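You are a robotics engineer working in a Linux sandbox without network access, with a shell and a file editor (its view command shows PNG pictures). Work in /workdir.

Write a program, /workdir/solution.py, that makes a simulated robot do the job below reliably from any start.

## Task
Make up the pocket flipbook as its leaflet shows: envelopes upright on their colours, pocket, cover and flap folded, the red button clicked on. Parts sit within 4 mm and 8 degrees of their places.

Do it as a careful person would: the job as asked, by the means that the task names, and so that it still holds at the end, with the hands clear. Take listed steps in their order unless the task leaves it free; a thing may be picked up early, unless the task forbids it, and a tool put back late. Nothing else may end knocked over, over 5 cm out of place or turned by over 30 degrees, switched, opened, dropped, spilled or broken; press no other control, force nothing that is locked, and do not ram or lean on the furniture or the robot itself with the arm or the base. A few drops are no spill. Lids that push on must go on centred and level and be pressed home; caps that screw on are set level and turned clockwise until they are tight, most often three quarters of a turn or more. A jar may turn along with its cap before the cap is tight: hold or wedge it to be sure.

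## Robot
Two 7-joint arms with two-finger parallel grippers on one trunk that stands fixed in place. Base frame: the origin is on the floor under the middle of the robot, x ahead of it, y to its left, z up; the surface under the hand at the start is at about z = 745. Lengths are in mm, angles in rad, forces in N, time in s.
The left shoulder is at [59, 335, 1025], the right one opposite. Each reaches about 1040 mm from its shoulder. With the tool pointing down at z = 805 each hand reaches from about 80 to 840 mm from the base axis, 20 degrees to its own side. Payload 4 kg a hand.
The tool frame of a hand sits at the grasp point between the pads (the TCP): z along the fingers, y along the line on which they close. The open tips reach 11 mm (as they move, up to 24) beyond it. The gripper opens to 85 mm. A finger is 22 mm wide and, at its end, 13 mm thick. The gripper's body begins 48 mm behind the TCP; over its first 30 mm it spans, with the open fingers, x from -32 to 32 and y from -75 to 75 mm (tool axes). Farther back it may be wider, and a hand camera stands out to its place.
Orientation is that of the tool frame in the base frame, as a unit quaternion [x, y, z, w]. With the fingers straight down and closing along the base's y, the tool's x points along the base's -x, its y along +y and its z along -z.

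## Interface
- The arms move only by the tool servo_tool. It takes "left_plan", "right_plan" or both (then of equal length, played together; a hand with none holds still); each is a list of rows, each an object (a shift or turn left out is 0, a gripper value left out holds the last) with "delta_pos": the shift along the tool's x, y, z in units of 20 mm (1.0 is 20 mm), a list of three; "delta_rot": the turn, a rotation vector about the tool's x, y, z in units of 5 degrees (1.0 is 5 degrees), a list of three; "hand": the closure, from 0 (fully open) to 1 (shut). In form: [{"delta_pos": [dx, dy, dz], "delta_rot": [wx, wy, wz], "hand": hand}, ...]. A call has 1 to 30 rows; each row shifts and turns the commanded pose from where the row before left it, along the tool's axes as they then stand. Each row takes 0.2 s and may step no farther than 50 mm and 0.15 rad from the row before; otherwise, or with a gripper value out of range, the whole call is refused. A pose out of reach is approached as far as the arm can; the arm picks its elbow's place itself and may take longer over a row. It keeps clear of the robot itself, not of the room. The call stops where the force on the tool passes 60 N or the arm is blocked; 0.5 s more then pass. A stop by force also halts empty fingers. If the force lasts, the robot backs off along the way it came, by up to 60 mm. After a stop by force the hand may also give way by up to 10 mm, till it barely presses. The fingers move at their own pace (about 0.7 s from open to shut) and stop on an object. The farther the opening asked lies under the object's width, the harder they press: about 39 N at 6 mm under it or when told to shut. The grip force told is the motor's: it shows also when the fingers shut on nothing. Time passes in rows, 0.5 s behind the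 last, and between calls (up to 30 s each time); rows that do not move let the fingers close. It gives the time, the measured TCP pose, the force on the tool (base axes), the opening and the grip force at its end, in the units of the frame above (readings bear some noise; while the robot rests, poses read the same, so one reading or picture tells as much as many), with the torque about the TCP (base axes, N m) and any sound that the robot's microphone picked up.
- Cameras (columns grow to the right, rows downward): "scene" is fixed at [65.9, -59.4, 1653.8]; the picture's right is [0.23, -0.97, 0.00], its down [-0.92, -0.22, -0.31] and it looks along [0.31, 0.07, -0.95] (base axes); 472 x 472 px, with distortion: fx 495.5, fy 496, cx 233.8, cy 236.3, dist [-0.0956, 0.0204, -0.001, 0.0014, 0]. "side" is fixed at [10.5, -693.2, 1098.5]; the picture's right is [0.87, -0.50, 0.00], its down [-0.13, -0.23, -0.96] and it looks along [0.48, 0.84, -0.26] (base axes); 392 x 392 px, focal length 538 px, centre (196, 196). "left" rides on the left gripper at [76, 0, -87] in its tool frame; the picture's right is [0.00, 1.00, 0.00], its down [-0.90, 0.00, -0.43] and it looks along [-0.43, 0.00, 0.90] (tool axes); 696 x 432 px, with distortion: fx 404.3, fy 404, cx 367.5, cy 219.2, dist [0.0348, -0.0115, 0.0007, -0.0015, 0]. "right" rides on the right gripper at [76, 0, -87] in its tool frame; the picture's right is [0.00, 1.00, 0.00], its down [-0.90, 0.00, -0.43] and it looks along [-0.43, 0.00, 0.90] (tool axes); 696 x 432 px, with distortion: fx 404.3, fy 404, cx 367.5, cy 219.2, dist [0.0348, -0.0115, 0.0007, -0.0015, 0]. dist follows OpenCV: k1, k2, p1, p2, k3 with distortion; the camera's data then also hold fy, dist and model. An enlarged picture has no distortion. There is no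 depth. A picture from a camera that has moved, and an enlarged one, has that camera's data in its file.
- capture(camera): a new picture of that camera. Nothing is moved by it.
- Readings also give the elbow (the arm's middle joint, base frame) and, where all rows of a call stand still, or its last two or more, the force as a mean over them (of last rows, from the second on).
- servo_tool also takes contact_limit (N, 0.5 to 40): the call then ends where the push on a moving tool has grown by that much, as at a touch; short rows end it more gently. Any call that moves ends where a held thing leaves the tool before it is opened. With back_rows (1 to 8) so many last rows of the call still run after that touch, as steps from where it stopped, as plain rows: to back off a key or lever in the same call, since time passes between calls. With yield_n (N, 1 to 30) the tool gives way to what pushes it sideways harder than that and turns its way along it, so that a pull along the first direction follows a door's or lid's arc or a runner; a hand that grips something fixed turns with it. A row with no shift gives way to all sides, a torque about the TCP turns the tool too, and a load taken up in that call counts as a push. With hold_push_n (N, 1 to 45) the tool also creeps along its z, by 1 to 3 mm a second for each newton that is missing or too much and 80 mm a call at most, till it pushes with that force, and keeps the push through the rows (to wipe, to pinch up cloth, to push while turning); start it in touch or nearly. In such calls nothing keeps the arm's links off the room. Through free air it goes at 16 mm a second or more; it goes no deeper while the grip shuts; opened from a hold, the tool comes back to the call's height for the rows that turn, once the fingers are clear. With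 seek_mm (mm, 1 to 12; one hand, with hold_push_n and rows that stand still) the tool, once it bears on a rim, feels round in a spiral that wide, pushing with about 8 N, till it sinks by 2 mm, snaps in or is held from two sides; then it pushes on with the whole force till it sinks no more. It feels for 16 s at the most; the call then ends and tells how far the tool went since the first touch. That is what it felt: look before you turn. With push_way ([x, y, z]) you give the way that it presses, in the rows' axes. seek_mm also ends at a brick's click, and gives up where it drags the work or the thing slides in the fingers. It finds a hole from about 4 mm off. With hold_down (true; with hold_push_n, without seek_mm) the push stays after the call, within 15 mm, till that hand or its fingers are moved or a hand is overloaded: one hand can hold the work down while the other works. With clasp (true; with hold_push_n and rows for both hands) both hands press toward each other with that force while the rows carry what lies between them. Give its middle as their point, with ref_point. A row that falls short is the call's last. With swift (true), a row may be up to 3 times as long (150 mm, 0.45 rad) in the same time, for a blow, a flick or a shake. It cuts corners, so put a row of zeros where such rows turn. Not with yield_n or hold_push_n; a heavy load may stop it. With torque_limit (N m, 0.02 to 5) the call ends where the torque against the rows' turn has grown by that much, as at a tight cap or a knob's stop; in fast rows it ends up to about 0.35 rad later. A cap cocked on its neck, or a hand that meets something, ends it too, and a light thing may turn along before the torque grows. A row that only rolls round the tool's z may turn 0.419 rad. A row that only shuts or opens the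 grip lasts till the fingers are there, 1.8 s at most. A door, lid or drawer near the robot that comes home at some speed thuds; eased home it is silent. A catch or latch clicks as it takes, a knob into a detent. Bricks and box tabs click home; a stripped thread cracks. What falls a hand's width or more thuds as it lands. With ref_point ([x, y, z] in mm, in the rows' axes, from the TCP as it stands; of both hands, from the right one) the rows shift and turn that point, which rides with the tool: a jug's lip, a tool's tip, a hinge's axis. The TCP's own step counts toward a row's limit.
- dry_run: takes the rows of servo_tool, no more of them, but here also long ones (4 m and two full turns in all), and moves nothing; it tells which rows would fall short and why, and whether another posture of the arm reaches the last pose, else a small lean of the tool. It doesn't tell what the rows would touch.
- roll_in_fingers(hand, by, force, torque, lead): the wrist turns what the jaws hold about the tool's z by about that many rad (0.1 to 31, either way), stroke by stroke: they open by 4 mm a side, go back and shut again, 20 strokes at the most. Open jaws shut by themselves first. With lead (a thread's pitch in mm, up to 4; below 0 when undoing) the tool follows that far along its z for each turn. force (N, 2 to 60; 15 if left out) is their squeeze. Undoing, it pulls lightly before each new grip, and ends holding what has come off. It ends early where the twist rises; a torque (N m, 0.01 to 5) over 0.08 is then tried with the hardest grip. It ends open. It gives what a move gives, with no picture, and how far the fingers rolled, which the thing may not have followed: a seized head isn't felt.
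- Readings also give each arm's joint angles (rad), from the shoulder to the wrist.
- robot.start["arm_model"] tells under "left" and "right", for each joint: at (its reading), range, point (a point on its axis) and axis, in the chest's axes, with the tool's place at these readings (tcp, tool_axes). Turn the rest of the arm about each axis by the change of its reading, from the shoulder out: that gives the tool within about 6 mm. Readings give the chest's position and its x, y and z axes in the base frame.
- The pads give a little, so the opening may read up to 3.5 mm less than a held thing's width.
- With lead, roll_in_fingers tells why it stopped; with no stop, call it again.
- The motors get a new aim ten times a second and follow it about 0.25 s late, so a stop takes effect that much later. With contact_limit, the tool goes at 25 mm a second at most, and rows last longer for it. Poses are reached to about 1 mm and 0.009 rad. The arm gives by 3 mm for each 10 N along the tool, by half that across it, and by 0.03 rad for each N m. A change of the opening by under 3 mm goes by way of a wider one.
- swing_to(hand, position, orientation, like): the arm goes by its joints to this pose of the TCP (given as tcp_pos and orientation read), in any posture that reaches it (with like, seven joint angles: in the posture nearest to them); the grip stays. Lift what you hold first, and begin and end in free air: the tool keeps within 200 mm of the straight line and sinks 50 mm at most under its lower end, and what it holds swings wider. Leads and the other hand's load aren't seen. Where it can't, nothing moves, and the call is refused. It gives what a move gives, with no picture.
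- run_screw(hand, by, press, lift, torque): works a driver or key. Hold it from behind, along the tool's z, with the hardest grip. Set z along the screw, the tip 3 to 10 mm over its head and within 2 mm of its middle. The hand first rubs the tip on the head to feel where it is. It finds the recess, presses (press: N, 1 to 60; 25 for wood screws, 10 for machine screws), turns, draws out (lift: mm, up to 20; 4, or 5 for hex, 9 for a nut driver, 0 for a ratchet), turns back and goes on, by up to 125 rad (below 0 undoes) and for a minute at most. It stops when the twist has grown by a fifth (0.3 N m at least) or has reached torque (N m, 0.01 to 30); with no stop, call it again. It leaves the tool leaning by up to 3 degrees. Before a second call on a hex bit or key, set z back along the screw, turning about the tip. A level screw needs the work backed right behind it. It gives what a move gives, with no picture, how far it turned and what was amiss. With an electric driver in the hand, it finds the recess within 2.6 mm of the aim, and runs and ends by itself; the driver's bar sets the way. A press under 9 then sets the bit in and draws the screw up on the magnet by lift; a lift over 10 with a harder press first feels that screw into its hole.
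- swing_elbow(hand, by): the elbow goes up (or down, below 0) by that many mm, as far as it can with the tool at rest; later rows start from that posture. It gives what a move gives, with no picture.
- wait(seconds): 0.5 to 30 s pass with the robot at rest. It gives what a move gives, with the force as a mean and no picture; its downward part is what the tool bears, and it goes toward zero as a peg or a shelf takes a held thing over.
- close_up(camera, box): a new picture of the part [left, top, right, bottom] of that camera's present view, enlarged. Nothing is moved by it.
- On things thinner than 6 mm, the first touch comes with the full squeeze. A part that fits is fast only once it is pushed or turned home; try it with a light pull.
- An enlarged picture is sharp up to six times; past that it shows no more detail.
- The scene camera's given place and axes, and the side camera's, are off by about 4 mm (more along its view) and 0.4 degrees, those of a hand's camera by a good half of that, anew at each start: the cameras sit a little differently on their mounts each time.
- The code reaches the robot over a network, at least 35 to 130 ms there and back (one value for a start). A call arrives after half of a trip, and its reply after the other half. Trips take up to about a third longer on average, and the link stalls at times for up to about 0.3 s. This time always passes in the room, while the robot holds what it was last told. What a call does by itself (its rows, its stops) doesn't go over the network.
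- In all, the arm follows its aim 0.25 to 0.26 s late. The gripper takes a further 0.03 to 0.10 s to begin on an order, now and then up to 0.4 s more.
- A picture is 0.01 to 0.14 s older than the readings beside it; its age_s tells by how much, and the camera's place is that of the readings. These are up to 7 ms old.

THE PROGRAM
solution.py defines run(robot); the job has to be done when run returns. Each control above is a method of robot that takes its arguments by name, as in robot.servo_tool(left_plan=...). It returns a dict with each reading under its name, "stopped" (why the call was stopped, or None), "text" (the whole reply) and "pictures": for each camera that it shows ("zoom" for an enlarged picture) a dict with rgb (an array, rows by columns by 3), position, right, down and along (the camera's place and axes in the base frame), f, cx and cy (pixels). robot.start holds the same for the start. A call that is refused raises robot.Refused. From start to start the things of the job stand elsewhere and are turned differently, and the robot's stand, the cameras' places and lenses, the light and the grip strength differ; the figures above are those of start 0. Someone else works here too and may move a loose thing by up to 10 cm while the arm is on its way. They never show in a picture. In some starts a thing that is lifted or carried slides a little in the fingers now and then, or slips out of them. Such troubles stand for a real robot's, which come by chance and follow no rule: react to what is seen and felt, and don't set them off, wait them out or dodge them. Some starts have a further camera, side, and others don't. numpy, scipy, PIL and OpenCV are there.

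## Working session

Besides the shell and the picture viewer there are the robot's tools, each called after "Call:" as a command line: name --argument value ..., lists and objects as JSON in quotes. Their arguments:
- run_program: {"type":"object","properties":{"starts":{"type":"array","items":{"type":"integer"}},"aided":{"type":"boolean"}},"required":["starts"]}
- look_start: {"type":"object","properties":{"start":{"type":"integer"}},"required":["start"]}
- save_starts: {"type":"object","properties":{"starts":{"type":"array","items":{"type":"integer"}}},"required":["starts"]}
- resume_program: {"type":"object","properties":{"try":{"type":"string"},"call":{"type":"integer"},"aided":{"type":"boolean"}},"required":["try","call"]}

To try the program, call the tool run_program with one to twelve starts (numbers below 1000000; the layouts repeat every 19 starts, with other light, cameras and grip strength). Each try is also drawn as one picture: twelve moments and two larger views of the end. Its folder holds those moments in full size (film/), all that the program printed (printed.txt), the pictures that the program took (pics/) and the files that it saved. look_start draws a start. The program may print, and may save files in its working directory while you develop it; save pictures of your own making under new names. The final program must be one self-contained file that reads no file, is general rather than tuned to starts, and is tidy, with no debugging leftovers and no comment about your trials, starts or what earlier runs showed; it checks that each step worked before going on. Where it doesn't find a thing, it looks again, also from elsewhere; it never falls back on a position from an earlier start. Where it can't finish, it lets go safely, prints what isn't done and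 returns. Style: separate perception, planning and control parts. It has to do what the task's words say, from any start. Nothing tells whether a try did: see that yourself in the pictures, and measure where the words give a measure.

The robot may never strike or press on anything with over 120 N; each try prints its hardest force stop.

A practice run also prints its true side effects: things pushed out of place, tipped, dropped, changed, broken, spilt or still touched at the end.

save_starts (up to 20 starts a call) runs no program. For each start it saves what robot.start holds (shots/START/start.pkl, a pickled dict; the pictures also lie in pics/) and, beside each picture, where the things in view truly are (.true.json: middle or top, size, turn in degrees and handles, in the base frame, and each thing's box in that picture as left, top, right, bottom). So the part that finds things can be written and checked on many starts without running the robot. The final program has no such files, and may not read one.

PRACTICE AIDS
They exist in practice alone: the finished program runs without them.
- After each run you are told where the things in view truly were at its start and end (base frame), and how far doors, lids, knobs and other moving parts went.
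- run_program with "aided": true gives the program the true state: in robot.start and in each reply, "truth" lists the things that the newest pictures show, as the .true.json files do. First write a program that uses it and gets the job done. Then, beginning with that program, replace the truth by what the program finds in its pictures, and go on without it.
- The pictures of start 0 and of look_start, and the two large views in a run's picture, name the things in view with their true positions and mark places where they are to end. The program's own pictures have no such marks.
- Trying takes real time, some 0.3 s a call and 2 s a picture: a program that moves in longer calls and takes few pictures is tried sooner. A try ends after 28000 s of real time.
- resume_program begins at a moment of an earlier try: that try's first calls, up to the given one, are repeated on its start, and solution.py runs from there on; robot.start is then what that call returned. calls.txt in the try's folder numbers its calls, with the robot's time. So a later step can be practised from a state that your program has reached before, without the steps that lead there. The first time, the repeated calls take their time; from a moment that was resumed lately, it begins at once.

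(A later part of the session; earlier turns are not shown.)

```bash
cd /workdir && ls && wc -l src/*.py && cat build.py
```

```text
build.py
calsets.pkl
coll.py
collect.py
cv.sh
d1.py
dev.py
dr.sh
e1.py
ed.py
exp.py
exp_a.py
exp_d.py
exp_drop.py
exp_e.py
exp_fine.py
exp_g.py
exp_h.py
exp_i.py
exp_j.py
exp_k.py
exp_m.py
exp_sp.py
expl.py
fine.sh
fl.sh
hh.py
hs.sh
kin.py
lay.json
layouts.py
ld.sh
lg.sh
lib0.py
lib1.py
lq.sh
lx.sh
mk.sh
mkx.py
mock.py
mont.py
old
ov.py
pics
rectify.py
runs
shots
solution.py
sp.sh
src
start0
t1.py
t10.py
t11.py
t12.py
t13.py
t14.py
t15.py
t16.py
t17.py
t18.py
t19.py
t2.py
t20.py
t21.py
t22.py
t23.py
t24.py
t25.py
t26.py
t27.py
t28.py
t29.py
t3.py
t30.py
t31.py
t32.py
t33.py
t4.py
t5.py
t6.py
t7.py
t8.py
t9.py
top.py
view
wrap.py
   174 src/a_geom.py
   159 src/b_view.py
   312 src/b_w_fit.py
   139 src/c_kin.py
    36 src/d_hand.py
   407 src/d_plan.py
   218 src/e_ctl.py
   147 src/f_find.py
   499 src/f_job.py
    83 src/x_dev.py
  2174 total
"""build.py final | dev [first=K from=RUN last=K watch=a,b exp=file]"""
import sys,glob,base64,pickle,re
src=''.join(open(f).read() for f in sorted(glob.glob('/workdir/src/[a-f]_*.py')))
src=re.sub(r'\n{4,}','\n\n\n',src)
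o=dict(a.split('=') for a in sys.argv[2:])
if sys.argv[1]=='dev':
    first=int(o.get('first',0)); st=''
    if 'from' in o:
        fs=[f for r in o['from'].split(',') for f in sorted(glob.glob(f"/workdir/runs/{r}*/state{first}.pkl"))]; S=[pickle.load(open(f,'rb')) for f in fs]
        st=base64.b64encode(pickle.dumps(S)).decode(); print('resume',[(f.split('/')[3],s['n']) for f,s in zip(fs,S)])
    src+=f"\nFIRST={first};LAST={int(o.get('last',99))};WATCH={o.get('watch','').split(',')!r};STATE={st!r}\n"+open('/workdir/wrap.py').read()
    if 'exp' in o: src+=open(o['exp']).read()
compile(src,'solution.py','exec'); open('/workdir/solution.py','w').write(src)
run 059: gusset squaring in (final 56..72), cover overdrive 98 lands 73..97 OK. cream fallen on book NOT seen (paleness), false positive on blue patch
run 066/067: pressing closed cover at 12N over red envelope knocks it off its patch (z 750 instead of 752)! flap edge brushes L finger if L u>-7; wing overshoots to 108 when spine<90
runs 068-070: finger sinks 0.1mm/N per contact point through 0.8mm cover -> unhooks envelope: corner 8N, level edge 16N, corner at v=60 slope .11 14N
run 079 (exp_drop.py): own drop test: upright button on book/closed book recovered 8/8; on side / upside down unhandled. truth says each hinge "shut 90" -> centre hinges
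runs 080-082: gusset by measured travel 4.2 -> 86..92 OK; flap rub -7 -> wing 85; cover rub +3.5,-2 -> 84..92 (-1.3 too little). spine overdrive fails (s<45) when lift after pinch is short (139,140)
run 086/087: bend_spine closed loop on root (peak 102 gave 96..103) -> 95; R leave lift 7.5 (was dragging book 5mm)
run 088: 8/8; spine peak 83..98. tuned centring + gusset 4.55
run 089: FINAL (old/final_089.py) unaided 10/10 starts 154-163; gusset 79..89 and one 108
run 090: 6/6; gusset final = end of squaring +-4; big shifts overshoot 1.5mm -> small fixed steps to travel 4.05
```

```bash
cd /workdir && cat src/f_job.py
```

```text
class Job:
    """The leaflet's steps."""

    def __init__(self, robot):
        self.room = Room()
        self.body = Body(robot, self.room)
        self.finder = Finder(robot, self.body, self.room)
        self.eyes, self.planner = self.finder.eyes, self.body.planner
        self.left, self.right = self.body.arms.values()
        self.goal, self.flap_azimuth = None, None
        self.carrier, self.taken_at, self.span = None, None, None

    @property
    def book(self):
        return self.finder.book

    def steps(self):
        return [("finding the parts", self.finder.survey), ("making room", self.make_room),
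                *[("the " + LABELS[colour], partial(self.put_envelope, colour)) for colour in COLOURS],
                ("the pocket", self.fold_pocket), ("the cover", self.fold_cover), ("the flap", self.fold_flap),
                ("the button", self.put_button), ("the last check", self.inspect)]

    def let_go(self):
        """Put back what is carried, and take both hands away."""
        if self.carrier:
            with suppress(Failed):
                self.body.approach(self.carrier, self.taken_at, None)
            self.carrier.touch(-100 * UP, 2, 4)
            self.release()
        for arm in (self.left, self.right):
            self.body.rise(arm, 70)
        for arm in (self.left, self.right):
            self.body.park(arm)

    # ---------------------------------------------------------------- taking things

    def reach_for(self, name, plan, hands=HANDS):
        """Bring a hand over a thing and see it from there. plan(thing) gives (hand, grip, span, later poses)."""
        for slack in (0, 0, 2, 4, 6, 8):
            guess = self.finder.things[name]
            hand, grip, span, later = plan(guess)
            arm = self.body.make_way(hand, hands)
            self.body.travel(arm, [backed(grip, 75), grip, *later], span + GRIP_PLAY)
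            if not self.finder.see(name, self.eyes.view(hand)):
                self.finder.find(name, hands)
                continue
            thing = self.finder.things[name]
            if thing.near(guess, 4 + slack if name in self.finder.lifted else 12, 15, 4 + slack):
                return arm, thing.pose(guess.local_pose(grip)), span
        raise Failed(f"the hand did not get over the {LABELS[name]}")

    def take(self, name, arm, grip, span):
        """Come down to a grip, close the fingers and lift; True if they then hold the thing."""
        arm.go(backed(grip, 22), step=25)
        if not self.finder.still_there(name, self.eyes.view(arm.name)):
            return False
        if name == "button":
            self.close_on_button(arm, grip)
        else:
            grip = self.close_on_envelope(arm, grip, span, 3 * (name in self.finder.lifted))
        self.finder.lifted.add(name)
        if arm.holds(span) and not arm.shift(22 * UP, step=8) and arm.holds(span):
            self.carrier, self.taken_at, self.span = arm, grip, span
            return True
        arm.grip(span + GRIP_PLAY)
        self.planner.balked.append(grip)
        return False

    def close_on_button(self, arm, grip):
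        if not arm.go(grip, step=5, contact_limit=3):
            arm.settle(grip)
            arm.grip(0)

    def close_on_envelope(self, arm, grip, span, doubt):
        """Close at a grip, or deeper by `doubt` if there is room; gives the grip that it came to.

        Where the ground is in the way, the fingers skim it and squeeze gently, lest they climb the envelope.
        One of them then holds the book down while the other peels the envelope off.
        """
        growth = tip_reach(span) - tip_reach(arm.width)
        if not arm.go(backed(grip, -doubt - growth), step=5, contact_limit=2.5):
            grip = backed(grip, -doubt / 2)
            arm.settle(grip)
            arm.grip(span - 4)
        elif (grip[0] - arm.pos) @ grip[1][:, 2] + growth < 7:
            arm.level()
            arm.go(backed((arm.aim, arm.aim_rot), growth - 0.3))
            arm.grip(span - 3)
            if arm.holds(span):
                arm.rock(np.sign((self.book.at([-45, 0, 0]) - arm.pos) @ arm.rot[:, 1]), 9, turn_step=0.03)
        return grip

    def still_carried(self, name):
        """Whether the thing is still between the fingers; if not, it is expected under the hand."""
        arm = self.carrier
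        if not arm.holds(self.span):
            turned = Rotation.from_matrix(arm.rot @ self.taken_at[1].T).as_euler("zyx", degrees=True)[0]
            self.finder.things[name] = Frame(*arm.pos[:2], self.finder.things[name].yaw + turned, 30)
            self.carrier = None
        return bool(self.carrier)

    def release(self, play=GRIP_PLAY):
        self.carrier.grip(self.span + play)
        self.body.rise(self.carrier)
        self.carrier = None

    # ---------------------------------------------------------------- making room

    def make_room(self, insist=False):
        """Put the book and the button where both hands can get at them. A hemmed-in button waits, unless it can't."""
        if not self.goal or self.goal.offset(self.book)[0] > 20:
            self.goal, self.flap_azimuth = self.planner.book_place(self.book)
        for _ in range(8):
            book, button = self.book, self.finder.things["button"]
            place = self.planner.button_place(button, book, self.goal, self.flap_azimuth)
            if place and (insist or button.height or self.staging_grip(button, place)[0] < 10):
                self.move_button(place)
            elif not place and self.planner.worth_sliding(book, self.goal, self.flap_azimuth):
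                self.slide_book(self.goal)
                self.finder.find_book()
                if book.near(self.book, 3, 1.5):
                    self.goal = self.book
            else:
                return

    def staging_grip(self, button, place):
        waiting = [thing for thing in self.finder.things.values() if thing.height == REST_TOP]
        return self.planner.button_grip(HANDS, [button, place], 0,
                                        open_book_blocks(self.book) + envelope_blocks(waiting))

    def move_button(self, place):
        def plan(button):
            _, hand, azimuth = self.staging_grip(button, place)
            grip, goal = (over_button(frame.origin, azimuth, 0) for frame in (button, place))
            return hand, grip, BUTTON_WIDTH, [goal]

        arm, grip, span = self.reach_for("button", plan)
        if self.take("button", arm, grip, span):
            goal = place.origin + grip[0] - self.finder.things["button"].origin, grip[1]
            arm.follow([raised(grip, 28), raised(goal, 28), raised(goal, 6)], step=20)
            if self.still_carried("button"):
                arm.touch(-14 * UP, 2)
                self.release()
                self.finder.things["button"] = place
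        self.finder.find("button")

    def slide_book(self, goal):
        """Drag the book along the table with two fingertips on its back."""
        book = self.book
        hand, grip = self.planner.slide_grip(book, goal)
        arm = self.body.make_way(hand)
        self.body.approach(arm, book.pose(grip), FULL_OPEN, [goal.pose(grip)], above=22)
        self.finder.see_book(self.eyes.view(hand))
        if book.offset(self.book)[0] < 5 and arm.touch(-28 * UP, 2):
            drag, turned = goal.at(grip[0]) - book.at(grip[0]), wrap(goal.yaw - book.yaw)
            lag, turn_lag = 1.5 * drag / max(1, np.linalg.norm(drag)), np.clip(1.5 * turned, -3.5, 3.5)
            arm.level()
            arm.press(6, along=[drag + lag], turned=turned + turn_lag)
            self.finder.book = goal
        self.body.rise(arm)

    # ---------------------------------------------------------------- the envelopes

    def put_envelope(self, colour):
        def plan(envelope):
            target, ground = self.finder.slot(colour), self.finder.ground(colour)
            hand, grip, span = self.planner.envelope_grip(envelope, target, ground, self.may_cling(envelope))
            return hand, envelope.pose(grip), span, [target.pose(grip)]

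        missed = False
        for _ in range(12):
            arm, *grip = self.reach_for(colour, plan)
            laid = self.finder.things[colour].near(self.finder.slot(colour), 2.5, 4, 3)
            if not laid and missed and self.drag_envelope(arm, colour):
                missed = False
            elif not laid:
                missed = not self.take(colour, arm, *grip)
                laid = not missed and self.lay_envelope(arm, colour)
            if laid and self.press_envelope(arm, colour):
                return
        raise Failed(f"the {LABELS[colour]} did not come to lie on its colour")

    def may_cling(self, envelope):
        return any(envelope.offset(self.finder.slot(colour))[0] < 25 for colour in COLOURS)

    def drag_envelope(self, arm, colour):
        """Draw a fallen envelope out into the open with the shut fingers; False if there is no way for it."""
        envelope = self.finder.things[colour]
        shift = self.planner.drag(envelope, self.finder.ground(colour))
        if shift is None or colour not in self.finder.lifted or self.may_cling(envelope):
            return False
        arm.grip(0)
        arm.go(tips_at(envelope.origin + 14 * UP, arm.aim_rot), step=15)
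        if arm.touch(-20 * UP, 1.5):
            arm.press(3, along=[shift])
            self.finder.things[colour] = Frame(*(envelope.origin + shift)[:2], envelope.yaw)
        self.body.rise(arm)
        return True

    def lay_envelope(self, arm, colour):
        """Carry an envelope to its colour and let it down; True if that was done."""
        def in_hand(points):
            return arm.pos + (points - grip[0]) @ grip[1] @ arm.rot.T

        grip = self.finder.things[colour].local_pose(self.taken_at)
        lookout = self.book.moved(*(31 * grip[1][:2, 0] - [45, 0]), 0, 35).pose(grip)
        for pose in (lookout, raised(lookout, 50)):
            arm.go(pose, step=25)
            if not self.still_carried(colour):
                return False
            view = self.eyes.view(arm.name)
            view.hide(in_hand(box_points((-31, 31), (-25, 25), (0, 3), 4)), 4)
            if self.finder.see_book(view):
                break
        position, axes = self.finder.slot(colour).pose(grip)
        arm.follow([(position + 32 * UP, axes), (position + 13 * UP, axes)], step=20)
        snowflake = find_snowflake(self.eyes.view(arm.name), colour, in_hand(SNOWFLAKE), 14)
        if not self.still_carried(colour):
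            return False
        slid = np.zeros(3) if snowflake is None else snowflake - in_hand(SNOWFLAKE)
        arm.settle((position - slid + 8 * UP, axes), step=10)
        arm.touch(-15 * UP, 2)
        self.release(7)
        self.finder.things[colour] = self.finder.slot(colour)
        return True

    def envelope_offset(self, colour, view):
        """How far the snowflake lies from where it belongs."""
        wanted = self.finder.slot(colour).at(SNOWFLAKE)
        snowflake = find_snowflake(view, colour, wanted, 12)
        return np.inf if snowflake is None else np.linalg.norm(snowflake - wanted)

    def press_envelope(self, arm, colour):
        view = self.eyes.view(arm.name)
        self.finder.see_book(view)
        if self.envelope_offset(colour, view) > 3.2:
            return False
        arm.grip(0)
        arm.go(tips_at(self.finder.slot(colour).at([0, 0, 10]), arm.aim_rot), step=15)
        arm.touch(-16 * UP, 3)
        arm.press(9)
        self.body.rise(arm)
        return True

    # ---------------------------------------------------------------- the folds

    def way(self, poses):
        return [self.book.pose(pose) for pose in poses]

    def fold_pocket(self):
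        """The left hand holds the book; the right one folds the pocket and keeps it down."""
        for _ in range(3):
            self.finder.find("button")
            self.finder.find_book()
            self.make_room(insist=True)
            self.body.approach(self.body.make_way("left"), self.book.pose(BOOK_HOLD), 0, above=12)
            if self.envelope_offset("cream", self.eyes.view("left")) < 6:
                self.left.hold(22, 20)
                self.sweep_pocket()
                self.left.shift(10 * UP, step=2)
                for view in self.finder.views_of_book(["left"]):
                    if self.finder.see_book(view) and shows_pocket_folded(view, self.book):
                        return
            self.let_go()
        raise Failed("the pocket did not fold over")

    def sweep_pocket(self):
        """Lift the pocket's edge with the side of a fingertip, and push the pocket over."""
        book, right = self.book, self.right
        self.body.approach(right, book.pose(POCKET_START), 0, self.way([POCKET_HOLD, FLAP_HOLD]))
        right.settle(book.pose(POCKET_START), step=4)
        if right.touch(16 * book.v, 2, 1):
            right.press(2.5, book.v, POCKET.arc(20, 50, 3) @ book.rot.T, lead=2)
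        right.follow(self.way(POCKET_STAND), step=5)
        self.square_gusset()
        right.follow(self.way(POCKET_SWEEP), step=5)
        right.hold(22)

    def square_gusset(self):
        """Bear on the foot of the upright pocket, and draw it up and in till the gusset under it stands upright."""
        def travel():
            return (right.pos - self.left.pos - start) @ inward

        right, inward = self.right, self.book.v
        right.touch(-6 * UP, 1.5, 1)
        right.press(7, inward, lead=7)
        start = right.pos - self.left.pos
        for lift in (2, 1.5, 0.7, 0.5, 0.5):
            if travel() < GUSSET_LIFTED:
                right.press(7, inward, [lift * UP], step=1, lead=0)
        for _ in range(14):
            if travel() < GUSSET_UPRIGHT:
                right.shift(0.4 * inward + 0.22 * UP)

    def crease(self, arm, fold, pose, opening, angles, later):
        """Slide a fingertip along the table to a panel's edge and lift the edge, so that the panel stays raised."""
        book = self.book
        self.body.approach(arm, book.pose(pose), opening, self.way(later))
        arm.touch(-14 * UP, 1.5)
        inward = -book.rot @ fold.out
        arm.press(1.5, along=[(10 + 0.14 * fold.point(0, angles[0], fold.length, 0)[2]) * inward], step=2, lead=0)
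        arm.press(2.5, inward, fold.arc(*angles, 8) @ book.rot.T, step=fold.length / 14, lead=1)

    def land(self, arm, fold, way, force, height, rubs, centring):
        """Lay a raised panel on the pin with the shut fingers; True once their tips have sunk to a height.

        A panel that stays on top of the pin is rubbed inward by each of `rubs` in turn, and at last let up again.
        """
        inward = -self.book.rot @ fold.out
        arm.follow(way, step=2.5, contact_limit=3)
        arm.aim_rot = way[-1][1]
        arm.press(force, lead=6)
        start = arm.pos
        for rub in rubs:
            if arm.tip[2] > TABLE + height:
                arm.press(force, along=[1.2 * (rub - (arm.pos - start) @ inward) * inward], step=0.4, lead=1)
        if arm.tip[2] < TABLE + height:
            for distance in centring:
                arm.rub(force, inward, distance)
            return True
        arm.follow(way[-3::-1], step=3)
        return False

    def fold_cover(self):
        """The left hand stands the cover and its spine up, lays the cover on the pin and keeps it down."""
        left, right = self.left, self.right
        self.pinch_cover()
        self.bend_spine()
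        right.shift(12 * UP, step=3)
        right.go(self.book.pose(raised(POCKET_TIP_HOLD, 8)), step=4)
        right.hold(14)
        left.grip(40)
        left.go(backed((left.aim, left.aim_rot), 46), step=10)
        left.follow(self.way(COVER_ROUND), step=12, width=0)
        left.trim()
        left.follow(self.way(COVER_SWEEP), step=5, contact_limit=2.5)
        right.shift(7.5 * UP, step=2)
        right.follow(self.way(POCKET_LEAVE), step=4)
        right.hold(14, 24)
        way = self.way(COVER_LAND)
        if not any(self.land(left, COVER, way, 7, SHUT_COVER + 1, COVER_RUBS, COVER_CENTRING) for _ in range(3)):
            raise Failed("the cover's hole did not go on the stud")
        left.press(COVER_PRESS, stay=True)

    def bend_spine(self):
        """Carry the pinched cover round till its root, as the hand measures it, has stood the spine upright."""
        left, book = self.left, self.book
        lift = left.pos[2] - book.pose(COVER_RAISE[-1])[0][2]
        *rising, relaxed = (raised(pose, lift) for pose in self.way(SPINE_BEND))
        left.follow(rising, step=3)
        for _ in range(6):
            missing = (book.at(SPINE_PEAK) - left.pos - left.rot @ PINCHED_ROOT) @ book.u
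            if missing > 0.5:
                left.shift(min(2, 0.7 * missing) * book.u, step=1)
        left.go(relaxed, step=3)

    def pinch_cover(self):
        """Get a finger under the cover, raise it, and take it between the fingers."""
        left = self.left
        for _ in range(3):
            if self.finder.cover_angle < 15:
                self.crease(left, COVER, COVER_CREASE, 64, (self.finder.cover_angle, 74), [COVER_FORK, COVER_HOLD])
                left.shift(10 * self.book.rot @ COVER.along(70), step=4)
            else:
                self.body.approach(left, self.book.pose(COVER_RETURN[0]), 50, self.way([COVER_FORK, COVER_HOLD]))
            left.follow(self.way(COVER_RETURN), step=15, width=50)
            left.trim()
            left.follow(self.way(COVER_RAISE), step=5, contact_limit=5)
            left.trim()
            left.grip(0)
            if left.width > 3:
                return
            self.body.rise(left, 100)
            any(map(self.finder.see_book, self.finder.views_of_book(["left"])))
        raise Failed("the cover did not come between the fingers")

    def fold_flap(self):
        """The right hand stands the flap and its wing up, lays the flap on the pin and keeps it down."""
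        right, sweep = self.right, flap_sweep(self.flap_azimuth)
        for _ in range(4):
            flap_is_down = right.tip[2] < TABLE + 11
            right.shift(10 * UP, step=3)
            self.follow_pin()
            if flap_is_down:
                self.crease(right, FLAP, FLAP_CREASE, 44, (8, 72), [FLAP_UPRIGHT])
            else:
                self.body.approach(right, self.book.pose(FLAP_CREASE), 44, self.way([FLAP_UPRIGHT]), above=4)
            self.square_wing()
            self.follow_pin()
            self.body.approach(right, self.book.pose(sweep[0]), 0, self.way(sweep[1:]))
            right.settle(self.book.pose(sweep[0]), step=10)
            way = self.way(flap_landing(self.flap_azimuth))
            if self.land(right, FLAP, way, 6, SHUT_FLAP + 2.5, FLAP_RUBS, FLAP_CENTRING) \
                    and shows_book_shut(self.eyes.view("left"), self.book):
                right.press(8, stay=True)
                self.left.shift(12 * UP, step=3)
                self.finder.shut = True
                return
        raise Failed("the flap's hole did not go on the stud")

    def square_wing(self):
        """Bear on the foot of the raised flap, and carry it round till the wing stands upright."""
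        right, book = self.right, self.book
        right.go(book.pose(FLAP_FOOT), step=4)
        right.touch(-6 * UP, 1.5, 1)
        right.press(3, -book.u, FLAP.arc(12, 90, 10, FLAP.strip) @ book.rot.T, step=2, lead=7)
        right.shift(10 * book.u, step=4)
        self.body.rise(right)

    def follow_pin(self):
        """Look at the pin, and take the book to have shifted with it."""
        near = self.book.at(PIN)
        for pose in (None, *self.way(PIN_LOOKS)):
            if pose:
                self.body.travel(self.right, [pose], 50)
            pin = find_pin(self.eyes.view("right" if pose else "left", near), near, 10)
            if pin is not None:
                self.finder.book = Frame(*(self.book.origin + pin - near)[:2], self.book.yaw)
                return
        raise Failed("the stud does not show")

    # ---------------------------------------------------------------- the button

    def put_button(self):
        left = self.left
        press = self.book.pose(button_press(self.flap_azimuth))

        def plan(button):
            _, hand, azimuth = self.planner.button_grip(["left"], [button], BUTTON_LEAN, closed_book_blocks(self.book),
                                                        self.body.beside(left), press)
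            return hand, over_button(button.origin, azimuth, BUTTON_LEAN), BUTTON_WIDTH, [press]

        for _ in range(5):
            _, grip, span = self.reach_for("button", plan, ["left"])
            foot = grip[1].T @ (self.finder.things["button"].origin - grip[0])
            if self.take("button", left, grip, span) and self.click_button(press, foot * [1, 0, 1]):
                self.release()
                return
        raise Failed("the button did not click on")

    def click_button(self, press, foot):
        """Carry the button, whose foot is at a point of the tool's axes, to the pin and press it on."""
        left, axes = self.left, press[1]
        self.body.travel(left, [raised(press, 45), press])
        for height in (25, 32, 20):
            left.settle(raised(press, height), step=10)
            if not self.still_carried("button"):
                return False
            near, position = self.book.at(PIN), left.pos + left.rot @ foot
            view = self.eyes.view("left", near + 8 * UP, 35)
            view.free[:] = 1
            pin = find_pin(view, near, 10)
            button = measure_button(view, Frame(*position[:2], 0, position[2] - TABLE), held=True)
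            if pin is not None and button:
                foot = left.rot.T @ (button.origin - left.pos)
                return self.feel_for_pin((np.r_[pin[:2], TABLE + PIN[2] + 3] - axes @ foot, axes), foot)
        raise Failed("the stud and the button do not show")

    def feel_for_pin(self, start, foot):
        """Let the button down at one spot after another round a pose, and press where it sinks; True at the click."""
        left = self.left
        left.clicked = False
        for offset in PROBES:
            left.settle((start[0] + offset, start[1]), within=0.3, step=5)
            left.touch(-14 * UP, 2.5, 1)
            if left.clicked or (left.pos + left.rot @ foot)[2] - TABLE < PIN[2] - 2.5:
                left.press(10, lead=5)
                if left.clicked:
                    return True
            left.go((np.r_[left.aim[:2], start[0][2]], start[1]), step=3)
            if not self.still_carried("button"):
                return False
        raise Failed("the button did not find the stud")

    def inspect(self):
        """With the hands off, see that the book stays shut and the button on its pin."""
        self.let_go()
        seat = self.book.moved(*PIN[:2], 0, BUTTON_SEAT)
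        for view in self.finder.views_of_book(HANDS):
            button = measure_button(view, seat)
            if button and button.offset(seat)[0] < 10 and shows_book_shut(view, self.book):
                return self.let_go()
        raise Failed("the book does not show shut and buttoned")


def run(robot):
    job = Job(robot)
    steps = job.steps()
    for done, (_, step) in enumerate(steps):
        try:
            step()
        except (Failed, robot.Refused) as error:
            print(f"Stopped, as {error}. Not done: {', '.join(name for name, _ in steps[done:])}.")
            with suppress(Failed, robot.Refused):
                job.let_go()
            return
    print("The flipbook is made up.")
```

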